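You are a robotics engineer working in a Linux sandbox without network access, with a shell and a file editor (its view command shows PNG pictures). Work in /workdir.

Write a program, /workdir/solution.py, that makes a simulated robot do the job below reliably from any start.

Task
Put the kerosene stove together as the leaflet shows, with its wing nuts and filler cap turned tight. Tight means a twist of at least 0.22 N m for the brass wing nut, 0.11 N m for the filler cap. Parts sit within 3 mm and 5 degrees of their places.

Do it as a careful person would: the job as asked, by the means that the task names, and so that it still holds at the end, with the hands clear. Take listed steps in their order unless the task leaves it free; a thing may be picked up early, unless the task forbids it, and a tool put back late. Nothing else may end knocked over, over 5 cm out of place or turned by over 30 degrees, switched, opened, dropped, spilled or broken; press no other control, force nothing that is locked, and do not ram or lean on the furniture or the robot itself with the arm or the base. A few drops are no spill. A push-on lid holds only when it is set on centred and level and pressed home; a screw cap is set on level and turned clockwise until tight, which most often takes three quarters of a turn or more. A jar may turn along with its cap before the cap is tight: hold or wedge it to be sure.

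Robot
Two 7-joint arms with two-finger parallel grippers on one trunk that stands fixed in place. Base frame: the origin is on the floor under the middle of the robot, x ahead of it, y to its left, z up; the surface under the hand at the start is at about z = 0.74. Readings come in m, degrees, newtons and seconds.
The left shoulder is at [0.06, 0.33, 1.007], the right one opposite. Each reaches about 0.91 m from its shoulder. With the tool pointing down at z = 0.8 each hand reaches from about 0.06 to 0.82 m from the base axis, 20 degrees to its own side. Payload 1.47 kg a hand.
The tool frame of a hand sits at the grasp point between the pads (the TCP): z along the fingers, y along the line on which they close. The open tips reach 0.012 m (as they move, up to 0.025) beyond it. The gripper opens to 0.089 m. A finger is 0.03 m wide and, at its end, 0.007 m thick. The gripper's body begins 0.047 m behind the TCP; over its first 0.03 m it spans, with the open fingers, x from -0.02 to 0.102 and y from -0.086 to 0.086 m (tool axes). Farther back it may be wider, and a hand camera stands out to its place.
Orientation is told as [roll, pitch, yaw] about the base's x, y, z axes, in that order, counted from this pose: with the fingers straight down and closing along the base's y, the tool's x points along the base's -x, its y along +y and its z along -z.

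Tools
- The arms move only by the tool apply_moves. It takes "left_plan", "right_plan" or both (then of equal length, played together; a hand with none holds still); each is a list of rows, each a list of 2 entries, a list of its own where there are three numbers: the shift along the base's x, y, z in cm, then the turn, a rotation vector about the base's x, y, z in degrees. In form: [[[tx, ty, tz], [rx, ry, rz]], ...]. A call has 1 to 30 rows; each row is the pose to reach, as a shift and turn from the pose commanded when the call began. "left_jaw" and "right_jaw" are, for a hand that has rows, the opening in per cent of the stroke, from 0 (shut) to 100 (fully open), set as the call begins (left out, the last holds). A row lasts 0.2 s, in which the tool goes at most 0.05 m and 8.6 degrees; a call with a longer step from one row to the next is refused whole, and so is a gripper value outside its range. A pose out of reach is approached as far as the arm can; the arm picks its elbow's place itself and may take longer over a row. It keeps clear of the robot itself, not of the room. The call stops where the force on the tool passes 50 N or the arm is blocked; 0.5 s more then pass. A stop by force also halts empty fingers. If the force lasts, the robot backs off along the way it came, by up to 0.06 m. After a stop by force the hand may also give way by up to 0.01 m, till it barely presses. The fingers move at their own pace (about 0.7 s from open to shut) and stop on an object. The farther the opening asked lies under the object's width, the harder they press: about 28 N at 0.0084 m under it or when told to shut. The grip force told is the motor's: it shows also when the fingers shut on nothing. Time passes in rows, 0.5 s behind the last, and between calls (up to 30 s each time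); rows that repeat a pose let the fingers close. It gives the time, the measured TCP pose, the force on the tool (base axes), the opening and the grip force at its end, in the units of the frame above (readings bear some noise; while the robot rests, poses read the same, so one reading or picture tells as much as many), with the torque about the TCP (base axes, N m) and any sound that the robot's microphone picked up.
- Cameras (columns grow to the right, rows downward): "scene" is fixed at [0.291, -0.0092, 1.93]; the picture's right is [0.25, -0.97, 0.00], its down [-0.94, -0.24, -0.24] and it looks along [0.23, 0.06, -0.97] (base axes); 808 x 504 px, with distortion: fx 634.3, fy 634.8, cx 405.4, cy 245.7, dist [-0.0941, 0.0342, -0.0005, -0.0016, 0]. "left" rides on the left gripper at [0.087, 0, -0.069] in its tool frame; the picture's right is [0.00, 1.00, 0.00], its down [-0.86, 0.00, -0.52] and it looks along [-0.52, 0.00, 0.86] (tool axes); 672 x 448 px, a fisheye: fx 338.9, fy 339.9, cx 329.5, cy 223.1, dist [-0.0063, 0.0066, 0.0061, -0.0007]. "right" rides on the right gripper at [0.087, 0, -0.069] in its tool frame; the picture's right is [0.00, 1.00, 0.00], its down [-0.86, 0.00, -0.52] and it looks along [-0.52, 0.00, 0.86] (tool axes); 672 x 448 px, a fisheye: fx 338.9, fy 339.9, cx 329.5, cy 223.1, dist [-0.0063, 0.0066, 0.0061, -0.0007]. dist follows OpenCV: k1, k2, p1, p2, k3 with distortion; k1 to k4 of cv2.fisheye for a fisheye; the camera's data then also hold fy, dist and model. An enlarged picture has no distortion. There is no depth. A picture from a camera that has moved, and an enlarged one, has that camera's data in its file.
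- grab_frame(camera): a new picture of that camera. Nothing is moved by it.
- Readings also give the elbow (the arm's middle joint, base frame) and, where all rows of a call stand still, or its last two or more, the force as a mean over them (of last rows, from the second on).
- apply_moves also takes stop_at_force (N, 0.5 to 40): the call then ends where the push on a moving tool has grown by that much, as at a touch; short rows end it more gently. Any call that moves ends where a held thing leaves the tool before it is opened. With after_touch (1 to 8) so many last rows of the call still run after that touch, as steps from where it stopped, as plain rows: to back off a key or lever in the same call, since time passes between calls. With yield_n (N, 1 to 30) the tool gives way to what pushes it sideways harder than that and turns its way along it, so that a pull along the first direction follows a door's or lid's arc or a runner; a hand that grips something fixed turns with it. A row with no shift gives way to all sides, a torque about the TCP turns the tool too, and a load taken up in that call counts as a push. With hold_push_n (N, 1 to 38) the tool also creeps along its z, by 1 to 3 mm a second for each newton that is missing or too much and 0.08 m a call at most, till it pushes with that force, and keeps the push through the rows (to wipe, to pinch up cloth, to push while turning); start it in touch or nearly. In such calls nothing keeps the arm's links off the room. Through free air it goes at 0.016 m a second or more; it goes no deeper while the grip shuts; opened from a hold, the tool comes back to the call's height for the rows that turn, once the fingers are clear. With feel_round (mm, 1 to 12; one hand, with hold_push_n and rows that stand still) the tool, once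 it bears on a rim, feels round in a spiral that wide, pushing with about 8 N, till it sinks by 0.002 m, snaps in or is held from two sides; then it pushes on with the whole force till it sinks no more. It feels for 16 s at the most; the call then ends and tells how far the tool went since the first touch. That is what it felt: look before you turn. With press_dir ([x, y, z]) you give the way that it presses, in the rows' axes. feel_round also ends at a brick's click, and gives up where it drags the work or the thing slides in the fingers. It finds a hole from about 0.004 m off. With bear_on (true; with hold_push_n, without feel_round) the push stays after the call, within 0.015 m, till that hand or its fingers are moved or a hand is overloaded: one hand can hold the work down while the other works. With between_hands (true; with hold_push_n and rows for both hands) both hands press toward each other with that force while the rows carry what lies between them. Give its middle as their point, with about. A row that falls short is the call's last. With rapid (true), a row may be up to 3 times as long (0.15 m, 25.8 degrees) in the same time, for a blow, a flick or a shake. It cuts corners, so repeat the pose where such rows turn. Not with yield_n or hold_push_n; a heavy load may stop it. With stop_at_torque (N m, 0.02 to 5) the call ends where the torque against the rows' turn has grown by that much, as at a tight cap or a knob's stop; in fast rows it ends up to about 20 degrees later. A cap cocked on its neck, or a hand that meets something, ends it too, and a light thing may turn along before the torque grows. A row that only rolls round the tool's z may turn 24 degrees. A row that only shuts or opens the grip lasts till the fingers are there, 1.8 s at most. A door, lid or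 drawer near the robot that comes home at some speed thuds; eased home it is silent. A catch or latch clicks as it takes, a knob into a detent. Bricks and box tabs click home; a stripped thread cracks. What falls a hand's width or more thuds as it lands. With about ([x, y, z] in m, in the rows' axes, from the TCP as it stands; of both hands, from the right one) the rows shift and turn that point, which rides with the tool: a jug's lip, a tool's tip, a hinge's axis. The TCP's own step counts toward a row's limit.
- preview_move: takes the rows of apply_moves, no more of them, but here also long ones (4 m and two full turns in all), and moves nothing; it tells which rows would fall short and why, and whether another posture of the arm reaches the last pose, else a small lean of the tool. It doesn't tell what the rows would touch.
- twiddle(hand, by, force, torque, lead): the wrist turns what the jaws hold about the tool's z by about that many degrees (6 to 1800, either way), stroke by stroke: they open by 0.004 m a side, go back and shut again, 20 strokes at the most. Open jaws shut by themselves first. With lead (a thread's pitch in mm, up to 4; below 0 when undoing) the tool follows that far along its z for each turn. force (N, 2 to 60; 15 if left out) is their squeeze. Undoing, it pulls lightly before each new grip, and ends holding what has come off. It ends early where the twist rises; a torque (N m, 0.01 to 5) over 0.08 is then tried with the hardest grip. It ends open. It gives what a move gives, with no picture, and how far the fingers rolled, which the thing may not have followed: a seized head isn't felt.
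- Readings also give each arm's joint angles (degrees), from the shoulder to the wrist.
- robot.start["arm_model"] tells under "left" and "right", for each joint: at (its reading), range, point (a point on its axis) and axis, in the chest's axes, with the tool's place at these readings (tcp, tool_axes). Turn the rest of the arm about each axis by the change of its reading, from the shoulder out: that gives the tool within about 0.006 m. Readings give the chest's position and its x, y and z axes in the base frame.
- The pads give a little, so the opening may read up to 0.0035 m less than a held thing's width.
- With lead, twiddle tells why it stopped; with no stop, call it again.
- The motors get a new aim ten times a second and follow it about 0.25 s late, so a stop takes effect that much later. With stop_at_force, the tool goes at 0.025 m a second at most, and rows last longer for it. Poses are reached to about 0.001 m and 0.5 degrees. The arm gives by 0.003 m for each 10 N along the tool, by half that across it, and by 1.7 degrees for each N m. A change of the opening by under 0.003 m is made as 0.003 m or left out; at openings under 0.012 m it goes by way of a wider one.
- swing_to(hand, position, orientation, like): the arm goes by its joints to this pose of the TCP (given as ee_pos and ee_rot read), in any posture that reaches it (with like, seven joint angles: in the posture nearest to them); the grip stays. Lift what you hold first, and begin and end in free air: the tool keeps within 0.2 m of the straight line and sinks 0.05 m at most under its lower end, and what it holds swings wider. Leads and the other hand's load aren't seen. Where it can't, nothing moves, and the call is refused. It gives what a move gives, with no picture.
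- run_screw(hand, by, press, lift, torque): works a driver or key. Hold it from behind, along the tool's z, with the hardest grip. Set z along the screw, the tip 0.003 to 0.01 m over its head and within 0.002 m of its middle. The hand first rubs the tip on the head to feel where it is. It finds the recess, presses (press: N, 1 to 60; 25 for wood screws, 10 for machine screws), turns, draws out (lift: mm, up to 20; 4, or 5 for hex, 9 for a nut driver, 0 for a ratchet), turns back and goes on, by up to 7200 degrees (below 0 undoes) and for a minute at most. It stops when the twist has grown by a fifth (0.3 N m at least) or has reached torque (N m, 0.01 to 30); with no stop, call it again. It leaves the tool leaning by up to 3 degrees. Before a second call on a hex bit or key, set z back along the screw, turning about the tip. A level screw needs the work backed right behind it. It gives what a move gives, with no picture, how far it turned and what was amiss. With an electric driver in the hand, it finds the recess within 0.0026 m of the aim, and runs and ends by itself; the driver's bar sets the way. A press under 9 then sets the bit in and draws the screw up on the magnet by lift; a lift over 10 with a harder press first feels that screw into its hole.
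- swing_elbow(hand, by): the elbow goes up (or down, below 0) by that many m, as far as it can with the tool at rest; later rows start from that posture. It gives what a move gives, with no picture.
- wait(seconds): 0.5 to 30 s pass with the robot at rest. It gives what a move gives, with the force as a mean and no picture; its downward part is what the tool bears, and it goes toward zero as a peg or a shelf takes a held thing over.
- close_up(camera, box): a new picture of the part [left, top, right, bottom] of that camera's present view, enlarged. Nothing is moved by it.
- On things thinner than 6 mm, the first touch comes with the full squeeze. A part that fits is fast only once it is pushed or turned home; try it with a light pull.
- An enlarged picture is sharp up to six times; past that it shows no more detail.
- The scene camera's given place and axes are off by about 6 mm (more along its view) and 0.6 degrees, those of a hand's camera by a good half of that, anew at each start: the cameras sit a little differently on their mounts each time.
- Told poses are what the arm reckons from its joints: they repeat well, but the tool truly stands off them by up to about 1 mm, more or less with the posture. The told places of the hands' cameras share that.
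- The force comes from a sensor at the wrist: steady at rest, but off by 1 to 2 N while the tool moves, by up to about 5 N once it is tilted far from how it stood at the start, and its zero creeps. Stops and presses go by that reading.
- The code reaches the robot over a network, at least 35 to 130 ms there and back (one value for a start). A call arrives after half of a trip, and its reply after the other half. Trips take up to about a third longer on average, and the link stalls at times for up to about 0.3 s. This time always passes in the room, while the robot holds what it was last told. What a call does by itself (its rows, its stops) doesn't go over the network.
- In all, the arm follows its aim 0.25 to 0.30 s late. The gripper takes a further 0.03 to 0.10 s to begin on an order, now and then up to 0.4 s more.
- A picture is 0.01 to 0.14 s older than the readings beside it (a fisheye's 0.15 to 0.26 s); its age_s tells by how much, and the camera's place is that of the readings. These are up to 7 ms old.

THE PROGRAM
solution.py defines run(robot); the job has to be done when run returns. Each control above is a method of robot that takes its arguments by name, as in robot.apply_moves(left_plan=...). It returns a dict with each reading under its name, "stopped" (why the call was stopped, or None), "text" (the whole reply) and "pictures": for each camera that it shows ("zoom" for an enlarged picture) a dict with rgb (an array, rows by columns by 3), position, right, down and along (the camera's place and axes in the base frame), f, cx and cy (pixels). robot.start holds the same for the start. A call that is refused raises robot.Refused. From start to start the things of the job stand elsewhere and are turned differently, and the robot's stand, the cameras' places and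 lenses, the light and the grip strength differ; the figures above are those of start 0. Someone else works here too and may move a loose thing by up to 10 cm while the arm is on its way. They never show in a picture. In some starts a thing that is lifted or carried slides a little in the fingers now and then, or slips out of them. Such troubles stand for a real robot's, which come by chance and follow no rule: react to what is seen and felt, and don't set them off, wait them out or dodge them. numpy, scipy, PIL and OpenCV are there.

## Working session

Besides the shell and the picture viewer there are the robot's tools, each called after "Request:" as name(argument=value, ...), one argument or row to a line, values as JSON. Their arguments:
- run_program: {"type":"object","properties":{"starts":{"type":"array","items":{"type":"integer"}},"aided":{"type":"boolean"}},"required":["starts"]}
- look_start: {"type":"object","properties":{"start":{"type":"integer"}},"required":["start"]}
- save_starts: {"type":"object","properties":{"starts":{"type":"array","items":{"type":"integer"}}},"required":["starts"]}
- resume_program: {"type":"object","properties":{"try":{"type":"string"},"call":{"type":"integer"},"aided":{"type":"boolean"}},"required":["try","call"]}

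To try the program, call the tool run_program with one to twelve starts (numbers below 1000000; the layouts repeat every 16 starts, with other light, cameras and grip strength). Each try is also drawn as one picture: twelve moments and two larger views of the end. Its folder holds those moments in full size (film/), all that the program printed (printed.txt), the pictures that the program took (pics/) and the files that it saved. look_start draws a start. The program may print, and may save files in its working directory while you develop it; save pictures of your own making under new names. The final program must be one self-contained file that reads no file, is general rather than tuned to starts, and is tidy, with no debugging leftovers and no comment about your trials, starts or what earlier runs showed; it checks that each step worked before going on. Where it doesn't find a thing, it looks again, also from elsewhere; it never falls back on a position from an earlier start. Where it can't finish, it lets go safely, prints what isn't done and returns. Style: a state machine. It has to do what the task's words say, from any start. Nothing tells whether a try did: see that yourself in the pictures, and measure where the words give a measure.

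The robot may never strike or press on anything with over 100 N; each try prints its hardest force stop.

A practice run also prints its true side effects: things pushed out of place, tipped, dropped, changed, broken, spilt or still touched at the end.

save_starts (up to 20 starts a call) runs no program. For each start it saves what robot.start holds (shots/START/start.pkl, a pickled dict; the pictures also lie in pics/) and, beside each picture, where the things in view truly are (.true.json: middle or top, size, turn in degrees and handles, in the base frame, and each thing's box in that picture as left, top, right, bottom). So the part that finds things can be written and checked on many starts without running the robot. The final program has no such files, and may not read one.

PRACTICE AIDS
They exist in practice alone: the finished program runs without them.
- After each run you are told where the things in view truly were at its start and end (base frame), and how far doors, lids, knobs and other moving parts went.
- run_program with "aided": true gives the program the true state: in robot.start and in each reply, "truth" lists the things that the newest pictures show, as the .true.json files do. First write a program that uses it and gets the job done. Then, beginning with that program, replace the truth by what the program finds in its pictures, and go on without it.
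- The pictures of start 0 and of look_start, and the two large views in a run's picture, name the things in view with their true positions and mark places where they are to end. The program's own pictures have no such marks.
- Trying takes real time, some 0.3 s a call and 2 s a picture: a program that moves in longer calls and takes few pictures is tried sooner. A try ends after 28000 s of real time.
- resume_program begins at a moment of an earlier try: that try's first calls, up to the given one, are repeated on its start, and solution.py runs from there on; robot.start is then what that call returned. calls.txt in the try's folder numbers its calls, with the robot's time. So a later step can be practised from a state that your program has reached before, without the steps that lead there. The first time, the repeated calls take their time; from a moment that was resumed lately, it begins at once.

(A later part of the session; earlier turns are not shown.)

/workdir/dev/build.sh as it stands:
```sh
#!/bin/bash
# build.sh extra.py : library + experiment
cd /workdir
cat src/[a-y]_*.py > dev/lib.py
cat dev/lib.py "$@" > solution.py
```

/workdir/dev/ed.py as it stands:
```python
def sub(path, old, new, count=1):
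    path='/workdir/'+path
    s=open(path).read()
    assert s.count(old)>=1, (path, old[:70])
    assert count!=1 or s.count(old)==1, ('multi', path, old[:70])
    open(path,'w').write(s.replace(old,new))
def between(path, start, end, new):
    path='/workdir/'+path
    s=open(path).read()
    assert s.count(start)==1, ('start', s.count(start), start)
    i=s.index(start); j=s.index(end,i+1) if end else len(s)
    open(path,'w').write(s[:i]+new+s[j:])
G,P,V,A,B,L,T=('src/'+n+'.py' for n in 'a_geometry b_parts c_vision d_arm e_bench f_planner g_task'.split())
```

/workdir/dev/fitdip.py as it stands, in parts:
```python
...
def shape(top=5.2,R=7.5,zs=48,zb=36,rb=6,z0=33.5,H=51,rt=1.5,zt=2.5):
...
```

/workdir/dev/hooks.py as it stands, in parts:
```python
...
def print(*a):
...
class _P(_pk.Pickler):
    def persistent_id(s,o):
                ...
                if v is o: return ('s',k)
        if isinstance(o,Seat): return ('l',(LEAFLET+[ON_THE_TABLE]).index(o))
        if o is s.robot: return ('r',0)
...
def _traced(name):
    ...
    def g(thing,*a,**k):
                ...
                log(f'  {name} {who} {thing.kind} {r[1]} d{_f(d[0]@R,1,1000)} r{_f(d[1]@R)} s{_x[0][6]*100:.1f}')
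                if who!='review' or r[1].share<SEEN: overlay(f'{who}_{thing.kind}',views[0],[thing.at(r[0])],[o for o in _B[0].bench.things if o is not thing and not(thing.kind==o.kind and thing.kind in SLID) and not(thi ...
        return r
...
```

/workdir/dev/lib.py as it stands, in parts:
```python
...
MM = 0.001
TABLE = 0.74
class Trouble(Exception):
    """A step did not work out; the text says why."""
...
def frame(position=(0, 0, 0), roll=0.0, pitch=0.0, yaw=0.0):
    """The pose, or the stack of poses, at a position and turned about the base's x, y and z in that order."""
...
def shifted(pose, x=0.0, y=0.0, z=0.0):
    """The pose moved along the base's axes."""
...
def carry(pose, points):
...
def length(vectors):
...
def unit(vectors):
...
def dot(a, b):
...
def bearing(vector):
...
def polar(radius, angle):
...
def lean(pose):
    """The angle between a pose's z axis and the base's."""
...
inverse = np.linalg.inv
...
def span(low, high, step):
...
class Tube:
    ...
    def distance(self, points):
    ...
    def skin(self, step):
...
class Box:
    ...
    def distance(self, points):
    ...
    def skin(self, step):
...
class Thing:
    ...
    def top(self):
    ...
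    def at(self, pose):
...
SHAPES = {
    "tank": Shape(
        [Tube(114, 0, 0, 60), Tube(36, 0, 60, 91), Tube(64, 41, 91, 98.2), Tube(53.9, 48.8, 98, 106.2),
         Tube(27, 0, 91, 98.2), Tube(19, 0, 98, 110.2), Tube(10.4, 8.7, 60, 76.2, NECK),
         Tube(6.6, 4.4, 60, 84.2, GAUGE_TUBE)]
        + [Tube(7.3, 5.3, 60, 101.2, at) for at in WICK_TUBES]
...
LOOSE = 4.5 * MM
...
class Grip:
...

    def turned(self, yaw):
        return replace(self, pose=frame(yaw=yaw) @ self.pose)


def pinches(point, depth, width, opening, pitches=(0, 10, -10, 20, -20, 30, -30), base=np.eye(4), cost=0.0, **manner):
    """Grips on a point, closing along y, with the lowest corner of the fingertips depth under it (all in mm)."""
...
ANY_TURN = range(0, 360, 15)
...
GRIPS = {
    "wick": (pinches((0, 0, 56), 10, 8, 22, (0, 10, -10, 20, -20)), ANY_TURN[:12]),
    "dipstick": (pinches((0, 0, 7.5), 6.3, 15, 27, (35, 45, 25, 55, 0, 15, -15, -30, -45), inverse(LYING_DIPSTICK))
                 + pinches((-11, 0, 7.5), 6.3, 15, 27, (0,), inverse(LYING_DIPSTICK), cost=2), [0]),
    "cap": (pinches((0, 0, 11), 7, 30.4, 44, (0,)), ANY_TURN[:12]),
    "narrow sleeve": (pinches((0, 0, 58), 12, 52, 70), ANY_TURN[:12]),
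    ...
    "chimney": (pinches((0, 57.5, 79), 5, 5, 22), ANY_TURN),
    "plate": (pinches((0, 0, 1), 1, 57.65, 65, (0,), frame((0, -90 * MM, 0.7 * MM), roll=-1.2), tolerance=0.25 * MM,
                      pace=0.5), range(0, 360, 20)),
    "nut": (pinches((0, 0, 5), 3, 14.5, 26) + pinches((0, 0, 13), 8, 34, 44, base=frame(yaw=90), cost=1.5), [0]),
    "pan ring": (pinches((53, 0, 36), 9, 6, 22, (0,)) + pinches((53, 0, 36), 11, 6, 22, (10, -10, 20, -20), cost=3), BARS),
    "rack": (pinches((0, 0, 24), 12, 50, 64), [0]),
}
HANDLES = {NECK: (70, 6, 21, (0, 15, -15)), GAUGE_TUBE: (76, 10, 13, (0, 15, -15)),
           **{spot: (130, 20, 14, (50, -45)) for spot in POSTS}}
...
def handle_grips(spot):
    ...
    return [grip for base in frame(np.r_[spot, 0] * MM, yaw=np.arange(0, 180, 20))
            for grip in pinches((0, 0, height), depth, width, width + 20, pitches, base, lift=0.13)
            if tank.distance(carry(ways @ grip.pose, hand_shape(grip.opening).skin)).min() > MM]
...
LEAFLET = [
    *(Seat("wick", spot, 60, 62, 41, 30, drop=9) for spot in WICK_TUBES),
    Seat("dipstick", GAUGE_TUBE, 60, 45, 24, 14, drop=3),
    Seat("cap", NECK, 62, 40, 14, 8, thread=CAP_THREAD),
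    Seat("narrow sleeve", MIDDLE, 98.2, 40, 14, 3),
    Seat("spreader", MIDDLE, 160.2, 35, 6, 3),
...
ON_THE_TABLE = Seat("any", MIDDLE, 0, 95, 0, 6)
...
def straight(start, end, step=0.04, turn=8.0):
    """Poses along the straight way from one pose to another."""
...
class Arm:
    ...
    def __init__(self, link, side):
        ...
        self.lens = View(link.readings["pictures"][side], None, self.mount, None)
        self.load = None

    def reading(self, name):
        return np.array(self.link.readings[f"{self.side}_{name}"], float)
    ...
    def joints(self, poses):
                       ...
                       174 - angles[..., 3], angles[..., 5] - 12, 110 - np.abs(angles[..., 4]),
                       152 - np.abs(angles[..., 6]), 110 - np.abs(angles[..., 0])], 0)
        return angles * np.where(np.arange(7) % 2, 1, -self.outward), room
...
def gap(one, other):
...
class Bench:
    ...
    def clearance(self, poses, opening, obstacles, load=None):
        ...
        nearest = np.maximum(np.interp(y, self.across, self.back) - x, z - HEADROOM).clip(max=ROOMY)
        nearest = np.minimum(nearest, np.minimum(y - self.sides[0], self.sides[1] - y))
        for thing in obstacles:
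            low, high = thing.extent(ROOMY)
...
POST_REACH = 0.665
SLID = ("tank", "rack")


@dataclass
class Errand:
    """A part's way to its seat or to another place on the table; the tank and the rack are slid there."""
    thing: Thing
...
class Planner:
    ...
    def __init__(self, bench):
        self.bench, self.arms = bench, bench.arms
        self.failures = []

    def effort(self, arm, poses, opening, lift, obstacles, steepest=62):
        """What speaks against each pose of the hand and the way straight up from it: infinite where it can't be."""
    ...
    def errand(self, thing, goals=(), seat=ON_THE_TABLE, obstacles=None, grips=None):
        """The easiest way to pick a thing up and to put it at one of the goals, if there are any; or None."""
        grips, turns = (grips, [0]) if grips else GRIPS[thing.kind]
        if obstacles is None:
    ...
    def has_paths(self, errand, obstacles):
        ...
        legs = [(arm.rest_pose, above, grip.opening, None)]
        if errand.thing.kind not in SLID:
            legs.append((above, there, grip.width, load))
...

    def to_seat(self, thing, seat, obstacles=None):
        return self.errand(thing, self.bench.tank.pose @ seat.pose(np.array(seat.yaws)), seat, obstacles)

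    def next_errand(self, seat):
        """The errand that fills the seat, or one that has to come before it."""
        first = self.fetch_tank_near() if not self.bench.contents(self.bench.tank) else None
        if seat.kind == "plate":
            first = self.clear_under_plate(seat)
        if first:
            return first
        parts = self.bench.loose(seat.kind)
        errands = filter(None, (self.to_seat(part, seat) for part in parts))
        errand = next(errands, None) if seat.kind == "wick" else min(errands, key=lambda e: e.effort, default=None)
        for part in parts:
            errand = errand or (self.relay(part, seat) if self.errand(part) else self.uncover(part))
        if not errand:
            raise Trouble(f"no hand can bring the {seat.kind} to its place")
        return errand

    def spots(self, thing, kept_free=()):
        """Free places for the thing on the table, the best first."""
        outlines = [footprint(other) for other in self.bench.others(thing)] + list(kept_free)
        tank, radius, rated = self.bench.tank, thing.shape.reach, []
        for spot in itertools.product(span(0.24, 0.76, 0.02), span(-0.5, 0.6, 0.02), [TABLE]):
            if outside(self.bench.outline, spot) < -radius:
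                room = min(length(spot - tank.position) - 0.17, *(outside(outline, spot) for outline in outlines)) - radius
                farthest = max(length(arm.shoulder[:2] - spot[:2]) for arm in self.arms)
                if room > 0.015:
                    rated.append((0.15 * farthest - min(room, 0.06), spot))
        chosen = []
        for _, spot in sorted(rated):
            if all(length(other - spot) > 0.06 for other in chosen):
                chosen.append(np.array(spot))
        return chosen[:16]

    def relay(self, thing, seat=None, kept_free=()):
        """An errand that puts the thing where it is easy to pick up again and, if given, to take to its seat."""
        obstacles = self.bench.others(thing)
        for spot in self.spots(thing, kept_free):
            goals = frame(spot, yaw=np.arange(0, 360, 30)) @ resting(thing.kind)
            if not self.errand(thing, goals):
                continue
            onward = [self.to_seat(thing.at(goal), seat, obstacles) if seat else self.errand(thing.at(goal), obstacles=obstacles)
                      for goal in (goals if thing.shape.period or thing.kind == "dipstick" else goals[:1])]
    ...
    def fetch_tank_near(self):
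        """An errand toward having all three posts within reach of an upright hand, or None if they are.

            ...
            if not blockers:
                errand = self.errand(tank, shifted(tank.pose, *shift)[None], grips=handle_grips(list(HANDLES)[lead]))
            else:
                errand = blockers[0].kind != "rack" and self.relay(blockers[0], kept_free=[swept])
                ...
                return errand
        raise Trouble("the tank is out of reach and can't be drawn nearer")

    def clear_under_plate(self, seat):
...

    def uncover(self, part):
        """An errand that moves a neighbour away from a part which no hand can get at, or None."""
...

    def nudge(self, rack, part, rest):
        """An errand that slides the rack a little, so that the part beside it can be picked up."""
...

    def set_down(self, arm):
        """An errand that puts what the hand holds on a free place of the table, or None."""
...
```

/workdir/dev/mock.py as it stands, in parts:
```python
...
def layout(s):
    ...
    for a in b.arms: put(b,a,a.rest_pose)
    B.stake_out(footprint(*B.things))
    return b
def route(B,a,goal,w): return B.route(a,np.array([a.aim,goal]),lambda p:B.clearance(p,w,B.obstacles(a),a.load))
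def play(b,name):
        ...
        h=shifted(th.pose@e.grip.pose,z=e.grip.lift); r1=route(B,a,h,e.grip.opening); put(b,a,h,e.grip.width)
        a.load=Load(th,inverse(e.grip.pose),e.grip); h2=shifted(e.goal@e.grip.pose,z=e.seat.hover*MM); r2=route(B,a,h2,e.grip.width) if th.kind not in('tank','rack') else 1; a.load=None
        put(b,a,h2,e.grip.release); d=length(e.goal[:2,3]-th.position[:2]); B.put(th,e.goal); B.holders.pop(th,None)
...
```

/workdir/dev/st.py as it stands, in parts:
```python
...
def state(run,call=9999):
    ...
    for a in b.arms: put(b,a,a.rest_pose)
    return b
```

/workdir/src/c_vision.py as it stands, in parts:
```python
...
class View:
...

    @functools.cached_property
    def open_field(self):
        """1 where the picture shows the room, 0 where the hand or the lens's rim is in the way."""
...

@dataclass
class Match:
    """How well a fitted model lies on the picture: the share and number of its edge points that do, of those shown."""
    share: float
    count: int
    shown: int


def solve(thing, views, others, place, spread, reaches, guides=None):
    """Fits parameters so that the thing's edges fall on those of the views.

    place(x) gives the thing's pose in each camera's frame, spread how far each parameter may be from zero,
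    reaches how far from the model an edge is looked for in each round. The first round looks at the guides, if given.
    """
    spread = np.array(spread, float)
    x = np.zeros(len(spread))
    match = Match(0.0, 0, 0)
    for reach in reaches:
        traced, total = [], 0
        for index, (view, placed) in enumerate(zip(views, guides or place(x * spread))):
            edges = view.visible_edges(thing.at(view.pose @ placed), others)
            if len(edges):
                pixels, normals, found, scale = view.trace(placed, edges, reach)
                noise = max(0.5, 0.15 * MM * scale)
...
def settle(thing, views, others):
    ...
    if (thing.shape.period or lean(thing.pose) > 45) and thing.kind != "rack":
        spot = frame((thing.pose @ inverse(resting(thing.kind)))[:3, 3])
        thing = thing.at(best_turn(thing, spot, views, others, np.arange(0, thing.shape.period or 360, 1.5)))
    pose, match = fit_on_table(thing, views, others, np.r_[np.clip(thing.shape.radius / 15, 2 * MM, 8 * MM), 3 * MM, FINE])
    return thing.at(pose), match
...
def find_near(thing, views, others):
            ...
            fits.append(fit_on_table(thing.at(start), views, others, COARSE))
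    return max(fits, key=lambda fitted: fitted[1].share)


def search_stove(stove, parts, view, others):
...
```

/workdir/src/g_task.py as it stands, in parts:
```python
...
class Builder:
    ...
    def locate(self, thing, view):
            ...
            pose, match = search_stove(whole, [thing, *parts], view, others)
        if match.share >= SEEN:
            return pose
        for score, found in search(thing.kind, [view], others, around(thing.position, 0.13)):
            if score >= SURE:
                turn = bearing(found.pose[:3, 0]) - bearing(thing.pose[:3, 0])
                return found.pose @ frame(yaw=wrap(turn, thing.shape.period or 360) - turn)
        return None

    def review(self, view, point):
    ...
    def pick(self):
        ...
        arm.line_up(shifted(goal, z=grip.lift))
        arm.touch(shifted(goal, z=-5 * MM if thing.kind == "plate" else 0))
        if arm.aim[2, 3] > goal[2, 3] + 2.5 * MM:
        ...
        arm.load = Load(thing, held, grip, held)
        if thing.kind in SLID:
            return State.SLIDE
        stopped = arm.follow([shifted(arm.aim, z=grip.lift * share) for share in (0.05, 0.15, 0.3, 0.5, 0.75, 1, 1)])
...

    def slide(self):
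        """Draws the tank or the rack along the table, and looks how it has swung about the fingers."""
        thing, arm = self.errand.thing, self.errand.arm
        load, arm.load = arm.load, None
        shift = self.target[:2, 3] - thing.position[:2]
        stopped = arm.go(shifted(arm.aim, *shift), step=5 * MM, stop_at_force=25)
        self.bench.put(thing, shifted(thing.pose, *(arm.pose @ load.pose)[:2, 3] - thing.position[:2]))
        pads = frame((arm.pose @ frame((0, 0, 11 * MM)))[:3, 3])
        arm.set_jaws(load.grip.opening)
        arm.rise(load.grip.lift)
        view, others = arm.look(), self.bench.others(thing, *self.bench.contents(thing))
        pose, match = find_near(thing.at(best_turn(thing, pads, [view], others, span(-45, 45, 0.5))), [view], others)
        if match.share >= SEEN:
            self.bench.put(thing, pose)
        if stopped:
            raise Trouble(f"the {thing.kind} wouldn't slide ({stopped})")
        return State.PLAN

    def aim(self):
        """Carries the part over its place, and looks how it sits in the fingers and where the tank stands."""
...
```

```bash
cd /workdir && PYTHONPATH=dev python - <<'EOF'
from ed import *
# ---- parts
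between(P,"@dataclass\nclass Grip:","    def turned(self, yaw):",'''@dataclass
class Grip:
    """A way to hold a part: the tool's pose in the part's frame and the part's width there, give or take tolerance.

    The hand comes down to it from lift above, with the jaws at opening, and feels up to sink farther for the table.
    It carries the part at a share of its usual pace, or draws it along the table, and opens by play to let go.
    """
    pose: np.ndarray
    width: float
    opening: float
    cost: float = 0.0
    lift: float = 0.095
    sink: float = 0.0
    tolerance: float = LOOSE
    pace: float = 1.0
    draws: bool = False
    play: float = 8 * MM

    @property
    def release(self):
        return max(self.width + self.play, 13 * MM)

''')
between(P,'    "plate": (pinches(','    "nut": (pinches(','''    "plate": (pinches((0, 0, 1), 1, 57.65, 65, (0,), frame((0, -90 * MM, 0.7 * MM), roll=-1.2), sink=5 * MM,
                      tolerance=0.25 * MM, pace=0.5), range(0, 360, 20)),
    "propped plate": (pinches((0, 0, 1), 1, 58.6, 80, (0,), frame((0, -93.2 * MM, -3.5 * MM), roll=-17), pace=0.7,
                              play=14 * MM), range(0, 360, 20)),
''')
between(P,'    "rack": (pinches(','HANDLES = ','''}
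RACK_GRIPS = [grip for x in (0, -32, 32) for grip in pinches((x, 0, 24), 12, 50, 64, cost=abs(x) / 32, draws=True)]
RIM_GRIPS = pinches((119, 0, 8), 4, 5, 22, (0, 15, -15), frame(), draws=True)
''')
sub(P,'RIM_GRIPS = pinches((119, 0, 8), 4, 5, 22, (0, 15, -15), frame(), draws=True)','RIM_GRIPS = pinches((0, 119, 8), 4, 5, 22, (0, 10, -10), frame(yaw=-90), draws=True)')
sub(P,"pitches, base, lift=0.13)","pitches, base, lift=0.13, draws=True)")
sub(P,'''@functools.cache
def handle_grips(spot):''','''def is_propped(thing):
    return thing.kind == "plate" and lean(thing.pose) > 4


def propped(pose, side, slope):
    """The plate's pose with its edge raised on one side, given as a bearing in its own frame."""
    pivot = frame(yaw=side) @ frame((-SHAPES["plate"].radius, 0, 0))
    return pose @ pivot @ frame(pitch=-slope) @ inverse(pivot)


@functools.cache
def handle_grips(spot):''')
# ---- bench
sub(B,"""        nearest = np.minimum(nearest, np.minimum(y - self.sides[0], self.sides[1] - y))
""","""        nearest = np.minimum(nearest, np.minimum(y - self.sides[0], self.sides[1] - y)) - (z < TABLE - 2 * MM)
""")
# ---- arm
sub(A,"""152 - np.abs(angles[..., 6]), 110 - np.abs(angles[..., 0])], 0)""","""152 - np.abs(angles[..., 6]), 110 - np.abs(angles[..., 0]),
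                       (length((hub + self.shoulder) * (1, 0.4, 0)) - 0.1) * 400], 0)""")
# ---- planner
sub(L,'''SLID = ("tank", "rack")

''','''LONGEST_DRAW = 0.06


def drawn(start, goal):
    """The poses of a thing that is drawn along the table; a plate that is to be propped goes with its edge raised."""
    raised = [propped(pose, bearing(goal[2]), 11 - lean(pose)) for pose in (start, goal) if lean(goal) > 4]
    return np.vstack([straight(*leg, 5 * MM, 1.5) for leg in itertools.pairwise([start, *raised, goal])])

''')
sub(L,"another place on the table; the tank and the rack are slid there.","another place on the table.")
sub(L,"""        self.failures = []
""","""        self.failures = []
        self.rack_home = None
""")
sub(L,"else GRIPS[thing.kind]",'else GRIPS["propped plate" if is_propped(thing) else thing.kind]')
sub(L,"if errand.thing.kind not in SLID:","if not grip.draws:")
between(L,"    def to_seat(","    def relay(",'''    def to_seat(self, thing, seat, obstacles=None):
        if is_propped(thing):
            seat = replace(seat, drop=9, inside=13)
        return self.errand(thing, self.bench.tank.pose @ seat.pose(np.array(seat.yaws)), seat, obstacles)

    def next_errand(self, seat):
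        """The errand that fills the seat, or one that has to come before it."""
        parts, first = self.bench.loose(seat.kind), self.fetch_tank_near()
        if seat.kind == "plate":
            first = first or self.clear_under_plate(seat) or self.prop(parts[0], seat)
        if first:
            return first
        errands = filter(None, (self.to_seat(part, seat) for part in parts))
        errand = next(errands, None) if seat.kind == "wick" else min(errands, key=lambda e: e.effort, default=None)
        for part in parts:
            errand = errand or (self.errand(part) and self.relay(part, seat)) or self.uncover(part)
        if not errand:
            raise Trouble(f"no hand can bring the {seat.kind} to its place")
        return errand

    def spots(self, thing, kept_free=()):
        """Free places for the thing on the table, the best first."""
        outlines = [footprint(other) for other in self.bench.others(thing)] + list(kept_free)
        tank, rated = self.bench.tank, []
        radius = length(thing.at(resting(thing.kind)).skin[:, :2]).max()
        for spot in itertools.product(span(0.2, 0.8, 0.0125), span(-0.55, 0.65, 0.0125), [TABLE]):
            overhang = radius + outside(self.bench.outline, spot)
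            if overhang < 0.4 * radius and length(spot - thing.position) > 0.015:
                room = min(outside(outline, spot) for outline in outlines) - radius
                farthest = max(length(arm.shoulder[:2] - spot[:2]) for arm in self.arms)
                if room > 8 * MM:
                    room = min(room, length(spot - tank.position) - 0.17 - radius, 0.06)
                    rated.append((0.15 * farthest + 2 * max(0, overhang) - room, spot))
        chosen = []
        for _, spot in sorted(rated):
            if all(length(other - spot) > 0.045 for other in chosen):
                chosen.append(np.array(spot))
        return chosen[:24]

''')
sub(L,'''    def relay(self, thing, seat=None, kept_free=()):
        """An errand that puts the thing where it is easy to pick up again and, if given, to take to its seat."""
''','''    def relay(self, thing, seat=None, kept_free=(), freed=None):
        """An errand that puts the thing where it is easy to pick up again, or None.

        If given, it can be taken to the seat from there, lies off the outlines kept free, and lets a hand get at freed.
        """
''')
sub(L,"""            if not self.errand(thing, goals):
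                continue
""","""            if freed and not self.errand(freed, obstacles=[thing.at(goals[0]), *self.bench.others(thing, freed)]):
                continue
            if not self.errand(thing, goals):
                continue
""")
sub(L,"within reach of an upright hand, or None if they are.","within reach of an upright hand, or None.")
sub(L,"""                errand = self.errand(tank, shifted(tank.pose, *shift)[None], grips=handle_grips(list(HANDLES)[lead]))
""","""                goal = shifted(tank.pose, *shift / math.ceil(length(shift) / LONGEST_DRAW))
                grips = [replace(grip, cost=grip.cost + 3 - 3 * abs(dot((tank.pose @ grip.pose)[:2, 1], unit(shift))))
                         for grip in handle_grips(list(HANDLES)[lead])]
                errand = self.errand(tank, goal[None], obstacles=self.bench.others(tank), grips=grips)
""")
sub(L,'''        raise Trouble("the tank is out of reach and can't be drawn nearer")
''','''        return None
''')
between(L,"    def uncover(","    def set_down(",'''    def can_draw(self, thing, goal):
        """Whether the thing can be drawn to the goal without meeting another one."""
        skins = carry(drawn(thing.pose, goal)[::-3], thing.shape.skin)
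        return all(other.distance(skins, 5 * MM).min() > min(4 * MM, other.distance(thing.skin).min() - MM)
                   or (other.kind == "rack" and other.distance(skins, MM).min() > -MM)
                   for other in self.bench.others(thing, *self.bench.contents(thing)))

    def prop(self, plate, seat):
        """An errand that draws the plate's edge up onto the rack if the fingers need to get under it; else None.

        By their tips alone, only strong fingers hold the plate level.
        """
        failed = sum(errand.thing is plate for errand in self.failures)
        if is_propped(plate) or (min(arm.strength for arm in self.arms) > STRONG) == (failed % 5 < 2):
            return None
        options = []
        for rack, side, along in itertools.product(self.bench.all("rack"), (-1, 1), span(-0.09, 0.09, 0.03)):
            spot = carry(rack.pose, np.array([[along, 0.124 * side, 0]]))[0]
            edge = bearing(-side * rack.pose[:3, 1]) - bearing(plate.pose[:3, 0])
            goal = propped(frame((*spot[:2], TABLE), yaw=bearing(plate.pose[:3, 0])), edge, 8.3)
            if outside(self.bench.outline, spot + 0.1 * side * rack.pose[:3, 1]) < 0:
                options.append((length(spot - plate.position), edge, goal))
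        options.sort(key=lambda option: option[0])
        for _, edge, goal in options:
            if self.can_draw(plate, goal) and self.to_seat(plate.at(goal), seat, self.bench.others(plate)):
                errand = self.errand(plate, goal[None], grips=[grip.turned(edge) for grip in RIM_GRIPS])
                if errand:
                    return errand
        for _, _, goal in options[:3]:
            swept = footprint(plate, plate.at(goal))
            for part in self.bench.loose("nut") + self.bench.loose("pan ring"):
                errand = gap(swept, footprint(part)) < 0.01 and self.relay(part, kept_free=[swept])
                if errand:
                    return errand
        return None

    def uncover(self, part):
        """An errand that moves one of the neighbours away which keep the hands from a part, or None."""
        outline = footprint(part)
        neighbours = sorted(self.bench.others(part, self.bench.tank, *self.bench.holders),
                            key=lambda thing: gap(footprint(thing), outline))[:3]
        for blockers in (*itertools.permutations(neighbours, 1), *itertools.permutations(neighbours, 2)):
            rest = self.bench.others(part, *blockers, *sum(map(self.bench.contents, blockers), []))
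            if self.errand(part, obstacles=rest):
                errand = (self.nudge(blockers[0], part, rest) if blockers[0].kind == "rack"
                          else self.relay(blockers[0], freed=(part, rest)))
                if errand:
                    return errand
        return None

    def nudge(self, rack, part, rest):
        """An errand that slides the rack a little from its own place, so that the part beside it can be picked up."""
        if self.rack_home is None:
            self.rack_home = rack.pose
        options = []
        for x, y, yaw in itertools.product((0, -20, 20, -35, 35), (0, -12, 12, -24, 24, -36, 36), (0, -10, 10)):
            moved = rack.at(self.rack_home @ frame((x * MM, y * MM, 0), yaw=yaw))
            on_table = outside(self.bench.outline, moved.position) < -8 * MM
            room = min(gap(footprint(moved), footprint(part)), 0.04)
            if math.hypot(x, y) < 41 and on_table and room > gap(footprint(rack), footprint(part)) + 5 * MM:
                options.append((0.3 * MM * (math.hypot(x, y) + abs(yaw)) - room, moved))
        for _, moved in sorted(options, key=lambda option: option[0]):
            if self.can_draw(rack, moved.pose) and self.errand(part, obstacles=[moved, *rest]):
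                errand = self.errand(rack, moved.pose[None], grips=RACK_GRIPS)
                if errand:
                    return errand
        return None

''')
sub(L,"""            if freed and not self.errand(freed, obstacles=[thing.at(goals[0]), *self.bench.others(thing, freed)]):
                continue
            if not self.errand(thing, goals):
""","""            if not helps(thing.at(goals[0])) or not self.errand(thing, goals):
""")
between(L,"    def relay(self","        obstacles = self.bench.others(thing)\n        for spot in self.spots(thing, kept",'''    def relay(self, thing, seat=None, kept_free=(), helps=bool):
        """An errand that puts the thing where it helps, and is easy to pick up again and to take to the seat; or None."""
''')
sub(L,"""                errand = (self.nudge(blockers[0], part, rest) if blockers[0].kind == "rack"
                          else self.relay(blockers[0], freed=(part, rest)))
""","""                helps = functools.partial(self.frees, part, rest)
                errand = self.nudge(blockers[0], part, helps) if blockers[0].kind == "rack" else self.relay(blockers[0], helps=helps)
""")
sub(L,"    def nudge(self, rack, part, rest):",'''    def frees(self, part, rest, moved):
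        return self.errand(part, obstacles=[moved, *rest])

    def nudge(self, rack, part, helps):''')
sub(L,"and self.errand(part, obstacles=[moved, *rest]):\n                errand = self.errand(rack","and helps(moved):\n                errand = self.errand(rack")
sub(L,"LONGEST_DRAW = 0.06\n","LONGEST_DRAW = 0.06\nSTRONG = 23\n")
sub(A,"        self.load = None\n","        self.load = None\n        self.strength = math.inf\n")
# cap and nut grips
sub(P,'''(pinches((0, 0, 11), 7, 30.4, 44, (0,)), ANY_TURN[:12])''','''(pinches((0, 0, 11), 7, 30.4, 44, (0,)) + pinches((0, 0, 11), 9, 30.4, 44, (20, -20, 40, -40), cost=3),
            ANY_TURN[:12])''')
# ---- task
sub(T,"""shifted(goal, z=-5 * MM if thing.kind == "plate" else 0))""","shifted(goal, z=-grip.sink))")
sub(T,"""        if thing.kind in SLID:
""","""        arm.strength = float(arm.reading("grip_force"))
        if grip.draws:
""")
between(T,"    def slide(self):","    def aim(self):",'''    def slide(self):
        """Draws a thing along the table, and looks how it has swung about the fingers."""
        thing, arm = self.errand.thing, self.errand.arm
        load, arm.load = arm.load, None
        stopped = arm.follow(drawn(arm.aim @ load.pose, self.target) @ inverse(load.pose), stop_at_force=25)
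        self.bench.put(thing, shifted(self.target, *(arm.pose @ load.pose - self.target)[:2, 3]))
        pads = frame((arm.pose @ frame((0, 0, 11 * MM)))[:3, 3])
        arm.set_jaws(load.grip.opening)
        arm.rise(load.grip.lift)
        view, others = arm.look(), self.bench.others(thing, *self.bench.contents(thing))
        pose, match = find_near(thing.at(best_turn(thing, pads, [view], others, span(-45, 45, 0.5))), [view], others)
        pose = pose if match.share >= SEEN else self.locate(thing, view)
        if pose is not None:
            self.bench.put(thing, pose)
        if stopped:
            raise Trouble(f"the {thing.kind} wouldn't slide ({stopped})")
        return State.PLAN

''')
sub(T,"""        if match.share >= SEEN:
            return pose
        for score""","""        if match.share >= SEEN:
            return pose
        if match.shown < 20:
            return None
        for score""")
# ---- vision
sub(V,"""        spot = frame((thing.pose @ inverse(resting(thing.kind)))[:3, 3])
        thing = thing.at(best_turn(thing, spot, views, others, np.arange(0, thing.shape.period or 360, 1.5)))
""","""        spot, half = thing.pose @ inverse(resting(thing.kind)), (thing.shape.period or 360) / 2
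        thing = thing.at(best_turn(thing, spot, views, others, np.arange(-half, half, 1.5)))
""")
sub(V,"""    return max(fits, key=lambda fitted: fitted[1].share)

""","""    pose, match = max(fits, key=lambda fitted: fitted[1].share)
    turned, better = settle(thing.at(pose), views, others)
    return (turned.pose, better) if better.share > match.share + 0.03 else (pose, match)

""")
# hooks
sub('dev/hooks.py',"if isinstance(o,Seat): return","if isinstance(o,Seat) and o in LEAFLET+[ON_THE_TABLE]: return")
sub('dev/hooks.py',"thing.kind in SLID","thing.kind in('tank','rack','plate')")
sub('dev/mock.py',"if th.kind not in('tank','rack')","if not e.grip.draws")
sub('dev/mock.py',"    B.stake_out(footprint(*B.things))\n","    B.stake_out(footprint(*B.things))\n    for a in b.arms: a.strength=float(os.environ.get('S',28))\n")
sub('dev/st.py',"    return b\n","    for a in b.arms: a.__dict__.setdefault('strength',28)\n    b.planner.__dict__.setdefault('rack_home',None)\n    return b\n")
EOF
dev/build.sh dev/hooks.py; cat > dev/t.py <<'EOF'
from st import *
# plate only, weak grip
def upto_plate(b):
    B=b.bench
    for n in range(6):
        e=b.planner.fetch_tank_near()
        if not e: break
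        B.put(e.thing,e.goal)
    while b.seats[0].kind!='plate':
        s=b.seats.pop(0); th=B.loose(s.kind)[0]; th.pose=B.tank.pose@s.pose(); B.holders[th]=B.tank
    return b
for s in map(int,sys.argv[1:]): play(upto_plate(layout(s)),s)
EOF
(S=20 python dev/t.py 0 1 2 3 4 5 6 7 > dev/m1.txt 2>&1 &  S=20 python dev/t.py 8 9 10 11 44 45 46 47 > dev/m2.txt 2>&1; wait); cat dev/m1.txt dev/m2.txt
```

```text
0 [nut:r2.3 by 231] [plat:l1.8>8° by 66] plat:l0.8/24°>17° nut:l1.7(l220) nut:l1.7/10°(l220) nut:l1.9(l220) pan :l0.0
1 [nut:l0.5 by 96] [plat:l3.7>8° by 130] plat:l0.8/25°>17° nut:l0.7(r220) nut:r1.2(r220) nut:l2.9/10°(l220) pan :r0.0
2 [nut:r0.7 by 144] plat:l0.0 nut:l1.8(l220) nut:l3.0/20°(l220) nut:l1.9(l220) pan :r5.4/10°
3 [plat:l1.0>8° by 87] plat:l3.9/25°>17° nut:l5.2/30° FAIL turn nut:l6.5/20°(l220) nut:r3.6/10°(l220) [pan :r6.4/20° cpu5 by 162] pan :l6.7/20°
4 [nut:r1.5/10° by 196] [plat:l2.6>8° by 114] plat:l0.8/19°>17° nut:l1.2(l220) nut:r1.0(l220) nut:l2.0(r220) pan :r0.0
5 [nut:l2.8 by 158] [nut:l2.3 by 155] [plat:l2.5>8° by 66] plat:l0.8/25°>17° nut:l0.7(l220) nut:r0.7(l220) nut:l1.0(l220) pan :r0.0
6 [nut:r0.7 by 155] [nut:r2.8 by 195] [plat:l1.2>8° by 109] plat:l0.8/17° nut:l2.7(l220) nut:l1.1(l220) nut:r1.1(l220) pan :r2.4
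7 [nut:l0.3 by 112] [nut:r3.1 by 228] [plat:l1.0>8° by 71] plat:l1.3/17° nut:l4.1/20° cpu3 FAIL turn nut:l1.7/10°(l220) nut:r1.6(r220) pan :r1.8
8 [nut:l2.2 by 157] [plat:l1.7>8° by 105] plat:l0.8/20°>17° nut:r0.7(r220) nut:l1.5(l220) nut:l1.8(r220) pan :r0.0
9 [nut:r2.2 by 265] [plat:l1.0>8° by 143] plat:l0.8/24°>17° nut:l2.0(l220) nut:l1.5/10°(l220) nut:l1.8/10°(l220) pan :l0.6
10 [plat:l1.8>8° by 95] plat:l0.8/20°>17° nut:l3.5 cpu4(l220) nut:l3.7(l220) nut:r0.7(l220) pan :l0.3
11 [plat:l0.9>8° by 77] plat:l1.3/25°>17° nut:l3.3/10°(l220) nut:l5.0/20°(l220) nut:r2.0/10°(l220) pan :r7.7/20°
44 [nut:r1.1 by 221] [plat:l1.7>8° by 80] plat:l0.8/25°>17° nut:l1.5(l220) nut:l2.7(l220) nut:l2.9(l220) pan :l0.0
45 [nut:l6.8/30° by 240] [nut:r0.8 by 334] [nut:l2.9/10° by 254] [plat:l1.6>8° by 63] plat:l0.8/25°>17° nut:l3.0/20°(l220) nut:l0.7(l220) nut:l1.0(l220) pan :r6.9/20° cpu4
46 [nut:l1.9 by 470] [plat:l1.2>8° by 89] plat:l0.8/25°>17° nut:l3.4(l220) nut:l1.7/10°(l220) nut:l5.1/10°(l220) pan :l0.0
47 [plat:l1.9>8° by 79] plat:l0.8/20°>17° nut:l2.8/10°(l220) nut:l2.0/10°(l220) nut:l3.0(l220) pan :l0.7
```

```bash
cd /workdir && (S=20 python dev/mock.py 2 3 11 > dev/m1.txt 2>&1 &  S=20 python dev/mock.py 7 46 39 > dev/m2.txt 2>&1; wait); cat dev/m1.txt dev/m2.txt | sed -E 's/ wick:[^ ]*//g'; python dev/top.py 2 3 7 11
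```

```text
2 [tank:l0.6 by 54] dips:l9.7/30°>53° cap:l2.1(l70) narr:r2.9/20° spre:r3.3/20° wide:r4.8/10° chim:l1.5 [nut:r0.7 by 144] plat:l0.0 nut:l1.8(l220) nut:l3.0/20°(l220) nut:l1.9(l220) pan :r5.4/10°
3 [cap:r1.5 by 368] [nut:l1.9 by 257] [nut:r3.8 cpu4 by 165] [nut:l2.8 by 110] [nut:r0.6 by 354] [tank:l1.5 by 40] [tank:l1.5 by 40] [tank:l1.5 by 40] dips:l9.4/30°>54° cap:r2.0(l75) narr:r3.0/20° spre:r3.6/20° wide:r5.3/20° chim:l1.5 [plat:l1.0>8° by 87] plat:l2.7/25°>17° nut:l4.3/20°(l220) nut:l6.5/20°(l220) nut:r1.7/10°(l220) pan :r6.4/20°
11 [cap:l0.0 by 91] [nut:r4.8/20° by 545] [nut:r5.8/20° cpu4 by 362] [tank:l1.0 by 51] [tank:l1.0 by 51] [rack:l0.1 by 36] dips:l9.1/29°>54° cap:l0.3(l70) narr:r4.1/20° spre:r4.7/30° wide:l4.7/10° chim:l1.5 plat:l0.0 nut:l3.3/10°(l220) nut:l5.0/20°(l220) nut:r2.0/10°(l220) pan :r7.7/20°
7 [nut:r0.3 by 132] [nut:r0.7 by 17] [nut:r0.7 by 17] [nut:r0.7 by 17] [nut:r0.7 by 17] [nut:r0.7 by 17] [nut:r0.7 by 17] [nut:r0.7 by 17] [nut:r0.7 by 17] [nut:r0.7 cpu3 by 17] [nut:r0.7 by 17] [nut:r0.7 by 17] [nut:r0.7 by 17] [nut:r0.7 by 17] [nut:r0.7 by 17] [nut:r0.7 by 17] [nut:r0.7 by 17] [nut:r0.7 by 17] [nut:r0.7 by 17] [nut:r0.7 by 17] [nut:r0.7 by 17] [nut:r0.7 by 17] [nut:r0.7 by 17] [nut:r0.7 by 17] [nut:r0.7 by 17] [nut:r0.7 by 17] [nut:r0.7 by 17] [nut:r0.7 by 17] [nut:r0.7 by 17] [nut:r0.7 by 17] [nut:r0.7 by 17] [nut:r0.7 by 17] [nut:r0.7 by 17] [nut:r0.7 by 17] [nut:r0.7 by 17] [nut:r0.7 by 17] [nut:r0.7 by 17] [nut:r0.7 by 17] [nut:r0.7 by 17] [nut:r0.7 by 17]
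46 [tank:l0.8 by 32] dips:l10.2/35°>48° cap:l0.8(l75) narr:r5.4/20° spre:r5.5/30° wide:l1.4 chim:l1.5 [nut:l1.9 by 470] [plat:l1.2>8° by 89] plat:l0.8/25°>17° nut:l3.4(l220) nut:l1.7/10°(l220) nut:l5.1/10°(l220) pan :l0.0
39 [nut:l2.4/10° by 237] [nut:r1.8 by 133] [nut:r0.3 by 111] [tank:l1.5 by 60] dips:l11.3/30°>53° cap:l0.0(r75) narr:r3.0/10° spre:r0.9 wide:r1.5 chim:l1.5 [nut:r0.9 by 299] [nut:r0.3 by 393] [plat:l1.0>8° by 72] plat:l0.8/10°>17° nut:l2.9(l220) nut:l1.5/10°(l220) nut:r1.0(l220) pan :r0.0
```

View /workdir/dev/o.png

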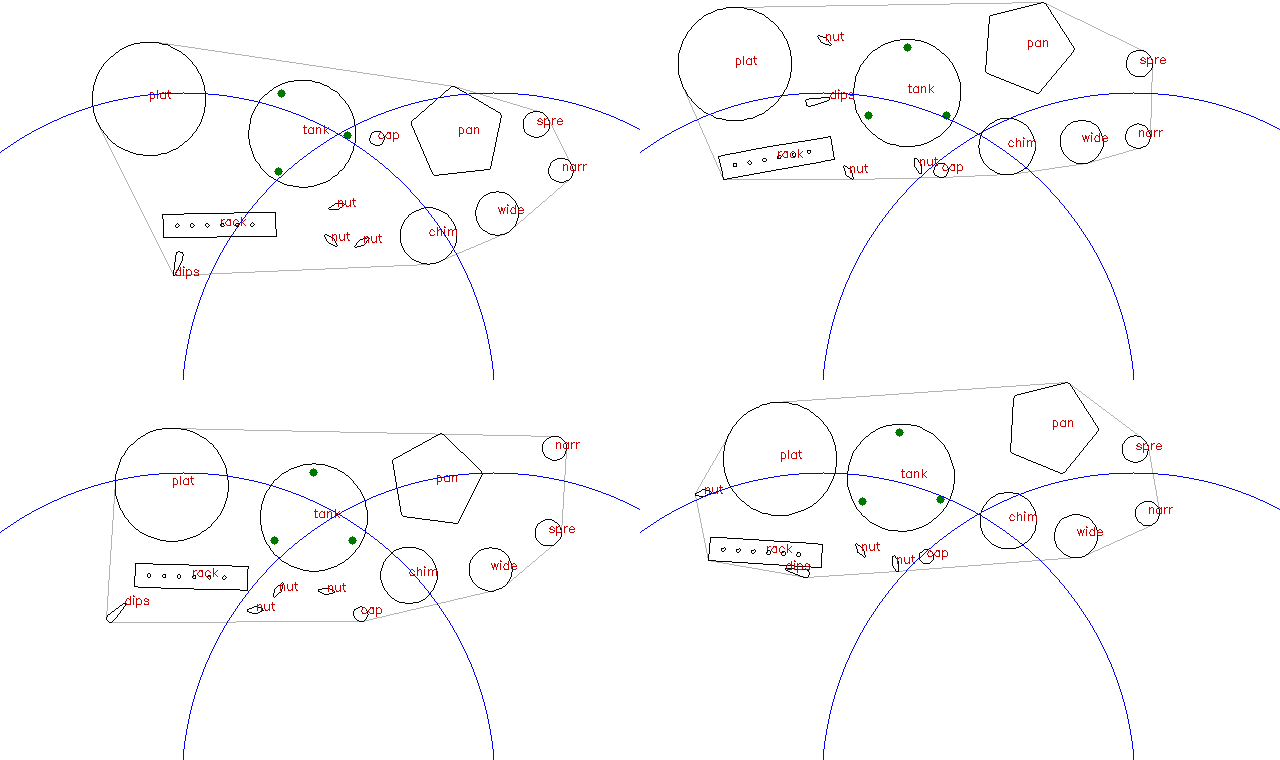

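```bash
cd /workdir && PYTHONPATH=dev python - <<'EOF'
from ed import *
between(L,"    def spots(","        chosen = []\n        for _, spot in sorted(rated):",'''    def spots(self, thing, kept_free=()):
        """Free places for the thing on the table, the best first: with room round them, and off the tank."""
        outlines = [footprint(other) for other in self.bench.others(thing, *self.bench.holders)]
        radius, rated = length(thing.at(resting(thing.kind)).skin[:, :2]).max(), []
        for spot in itertools.product(span(0.2, 0.8, 0.0125), span(-0.55, 0.65, 0.0125), [TABLE]):
            overhang = radius + outside(self.bench.outline, spot)
            if overhang < 0.4 * radius and length(spot - thing.position) > 0.015:
                room = min([outside(outline, spot) for outline in outlines]
                           + [outside(outline, spot) - 0.025 for outline in kept_free]) - radius
                farthest = max(length(arm.shoulder[:2] - spot[:2]) for arm in self.arms)
                if room > 8 * MM:
                    room = min(room, length(spot - self.bench.tank.position) - 0.17 - radius, 0.06)
                    rated.append((0.15 * farthest + 2 * max(0, overhang) - room, spot))
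''')
EOF
dev/build.sh dev/hooks.py; cat > dev/t1.py <<'EOF'
from st import *
def upto_plate(b):
    B=b.bench
    for n in range(16):
        e=b.planner.fetch_tank_near()
        if not e: break
        B.put(e.thing,e.goal)
    while b.seats[0].kind!='plate':
        s=b.seats.pop(0); th=B.loose(s.kind)[0]; th.pose=B.tank.pose@s.pose(); B.holders[th]=B.tank
    return b
ims=[]
for s in map(int,sys.argv[1:]):
    b=upto_plate(layout(s)); B=b.bench; P=b.planner; plate=B.all('plate')[0]; rack=B.all('rack')[0]; ex=[]
    for side, along in itertools.product((-1, 1), span(-0.1, 0.1, 0.03)):
        spot = carry(rack.pose, np.array([[along, 0.124 * side, 0]]))[0]
        edge = bearing(-side * rack.pose[:3, 1]) - bearing(plate.pose[:3, 0])
        goal = propped(frame((*spot[:2], TABLE), yaw=bearing(plate.pose[:3, 0])), edge, 8.3)
        if outside(B.outline, spot + 0.1 * side * rack.pose[:3, 1]) < 0:
            skins = carry(drawn(plate.pose, goal)[::-3], plate.shape.skin)
            print(s,side,round(along,2),P.can_draw(plate,goal),[(o.kind,round(o.distance(skins,0.005).min()*1000,1)) for o in B.others(plate) if o.distance(skins,0.005).min()<0.005])
    ims.append(top(b))
mont(ims,'dev/o.png',2)
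EOF
S=20 python dev/t1.py 2 11 | sed 's/np.float64//g'
```

```text
2 -1 -0.1 False [('tank', (-30.0)), ('rack', (-0.0))]
2 -1 -0.07 False [('tank', (-30.0)), ('rack', (-0.0))]
2 -1 -0.04 False [('tank', (-30.0)), ('rack', (-0.0))]
2 -1 -0.01 False [('tank', (-29.9)), ('rack', (-0.0))]
2 -1 0.01 False [('tank', (-29.9)), ('rack', (-0.0))]
2 -1 0.04 False [('tank', (-29.9)), ('rack', (-0.0))]
2 -1 0.07 False [('tank', (-28.3)), ('rack', (0.0))]
2 -1 0.1 False [('tank', (-1.4)), ('rack', (0.0))]
11 -1 -0.1 False [('tank', (-30.0)), ('rack', (0.0))]
11 -1 -0.07 False [('tank', (-29.8)), ('rack', (0.0))]
11 -1 -0.04 False [('tank', (-8.8)), ('rack', (0.0))]
11 -1 -0.01 True [('rack', (0.0))]
11 -1 0.01 False [('rack', (0.0)), ('nut', (1.0))]
11 -1 0.04 False [('rack', (0.0)), ('nut', (1.0))]
11 -1 0.07 False [('rack', (0.0)), ('nut', (1.5))]
11 -1 0.1 False [('rack', (-0.0)), ('nut', (3.8))]
```

View /workdir/dev/o.png

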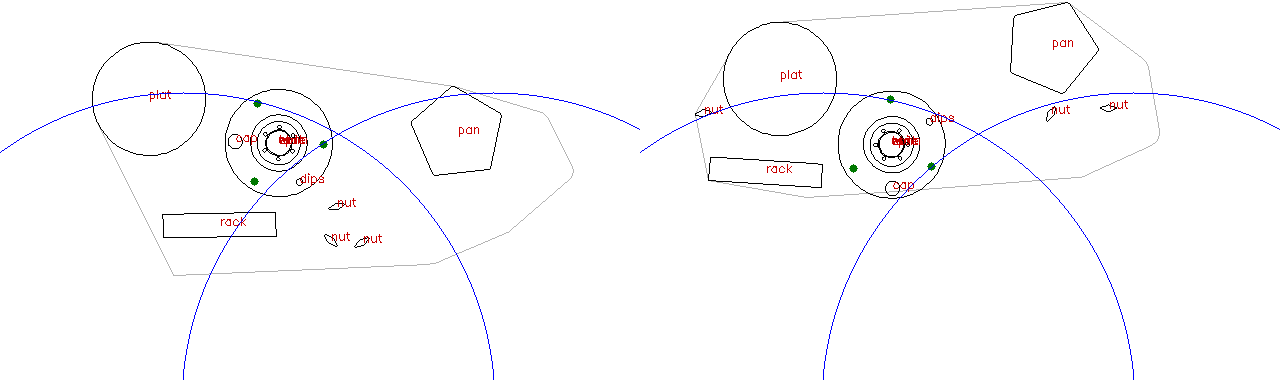

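```bash
cd /workdir && PYTHONPATH=dev python - <<'EOF'
from ed import *
between(L,"    def can_draw(","    def uncover(",'''    def in_the_way(self, thing, goal):
        """What the thing would meet when drawn to the goal; it may come to lie on the rack."""
        skins = carry(drawn(thing.pose, goal)[::-3], thing.shape.skin)
        return [other for other in self.bench.others(thing, *self.bench.holders)
                if other.distance(skins, 0.01).min() < min(7 * MM * (other.kind != "rack"), other.distance(thing.skin).min()) - MM]

    def prop(self, plate, seat):
        """An errand toward having the plate's edge up on the rack, if the fingers need to get under it; else None.

        By their tips alone, only strong fingers hold the plate level. A way that has failed gives way to the other.
        """
        failed = sum(errand.thing is plate for errand in self.failures)
        if is_propped(plate) or (min(arm.strength for arm in self.arms) > STRONG) == (failed % 5 < 3):
            return None
        options = []
        for rack, heading in itertools.product(self.bench.all("rack"), range(0, 360, 6)):
            beyond = np.r_[polar(0.22, heading), 0] * (1, 0.6, 0)
            rest = np.clip(beyond, *rack.shape.bounds)
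            spot, far = carry(rack.pose, rest + np.outer((0.099, 0.19), unit(beyond - rest)))
            edge = bearing(spot - far) - bearing(plate.pose[:3, 0])
            goal = propped(shifted(plate.pose, *(spot - plate.position)[:2]), edge, 8.3)
            if outside(self.bench.outline, far) < 0:
                options.append((self.in_the_way(plate, goal), length(spot - plate.position), edge, goal))
        for blockers, _, edge, goal in sorted(options, key=lambda option: (len(option[0]), option[1])):
            if all(blocker.kind in GRIPS for blocker in blockers) and self.to_seat(plate.at(goal), seat, self.bench.others(plate, *blockers)):
                errand = (self.relay(blockers[0], kept_free=[footprint(plate, plate.at(goal))]) if blockers
                          else self.errand(plate, goal[None], grips=[grip.turned(edge) for grip in RIM_GRIPS]))
                if errand:
                    return errand
        return None

''')
sub(L,"if self.can_draw(rack, moved.pose) and helps(moved):","if not self.in_the_way(rack, moved.pose) and helps(moved):")
EOF
dev/build.sh dev/hooks.py; cat > dev/t2.py <<'EOF'
from st import *
for a in sys.argv[1:]:
    r,c=a.split(':'); b=state(r,int(c)); b.planner.failures=[]; b.placed=None; play(b,a)
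EOF
(S=20 python dev/mock.py 2 7 11 > dev/m1.txt 2>&1 &  python dev/t2.py 036_start54:9999 036_start55:9999 036_start59:9999 > dev/m2.txt 2>&1; wait); cat dev/m1.txt dev/m2.txt | sed -E 's/ wick:[^ ]*//g'
```

```text
2 [tank:l0.6 by 54] dips:l9.7/30°>53° cap:l2.1(l70) narr:r2.9/20° spre:r3.3/20° wide:r4.8/10° chim:l1.5 [nut:r0.7 by 144] [plat:l0.9>8° by 147] plat:l0.8/24°>17° nut:l1.8(l220) nut:l3.0/20°(l220) nut:l1.9(l220) pan :r5.4/10°
7 [nut:r1.4/10° by 137] [nut:r4.4/10° cpu3 by 123] [tank:l1.5 by 60] dips:l11.5/29°>53° cap:l0.0(r75) narr:r3.0/10° spre:r1.0 wide:r1.6 chim:l1.5 [plat:l1.0>8° by 70] plat:l0.8/9°>17° nut:l2.9(l220) nut:l1.8(l220) nut:r1.4/10°(l220) pan :r0.1
11 [cap:l0.0 by 104] [nut:r4.8/20° by 545] [nut:r5.8/20° cpu4 by 362] [tank:l1.0 by 51] [tank:l1.0 by 51] [rack:l0.1 by 36] dips:l9.1/29°>54° cap:l0.2(l70) narr:r4.1/20° spre:r4.7/30° wide:l4.7/10° chim:l1.5 plat:l0.0 nut:l3.3/10°(l220) nut:l5.0/20°(l220) nut:r2.0/10°(l220) pan :r7.7/20°
036_start54:9999 [rack:l2.4 by 23] dips:l9.8/28°>54° cap:r0.3(r75) narr:r2.4/10° spre:r3.0/10° wide:l2.8 chim:l1.5 [nut:r0.7 by 153] [nut:r2.7 by 192] plat:l0.0 nut:l2.7(l220) nut:l1.1(l220) nut:r0.9(l220) pan :r2.3
036_start55:9999 cap:r7.6/20°(l75) narr:r3.0/10° spre:r1.3 wide:r1.9 chim:l1.5 [nut:r1.0 by 289] plat:l0.0 nut:l3.0/20°(l220) nut:l1.8(l220) nut:r1.5/10°(l220) pan :r0.3
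036_start59:9999 [cap:r14.0/40° by 42] [tank:l0.8 by 32] [tank:l0.8 by 32] [chim:l5.4/30° by 198] [dips:r2.2/2°>0° cpu5 by 114] dips:r9.1/35°>49° cap:l0.0(r75) narr:r2.9/20° spre:r3.3/20° wide:r4.6/10° chim:l6.8/30° plat:l0.0 nut:l2.4(l220) nut:l1.7(l220) nut:r1.4(l220) pan :r6.7/20°
```

```bash
cd /workdir && cat > dev/t1.py <<'EOF'
from st import *
b=layout(11); b.seats=b.seats[:12]; play(b,11); B=b.bench; P=b.planner; plate=B.all('plate')[0]; rack=B.all('rack')[0]; seat=LEAFLET[12]
for heading in range(0,360,6):
    beyond = np.r_[polar(0.22, heading), 0] * (1, 0.6, 0)
    rest = np.clip(beyond, *rack.shape.bounds)
    spot, far = carry(rack.pose, rest + np.outer((0.099, 0.19), unit(beyond - rest)))
    edge = bearing(spot - far) - bearing(plate.pose[:3, 0])
    goal = propped(shifted(plate.pose, *(spot - plate.position)[:2]), edge, 8.3)
    if outside(B.outline, far) < 0:
        bl=P.in_the_way(plate,goal)
        if all(x.kind in GRIPS for x in bl): print(heading,[x.kind for x in bl],bool(P.to_seat(plate.at(goal),seat,B.others(plate,*bl))),bool(P.errand(plate, goal[None], grips=[grip.turned(edge) for grip in RIM_GRIPS])), bl and bool(P.errand(bl[0])))
mont([top(b)],'dev/o.png',1)
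EOF
S=20 python dev/t1.py | tail -n +2
```

```text
264 [] True False []
270 [] True False []
276 [] True False []
282 [] True False []
288 [] False False []
294 [] False False []
```

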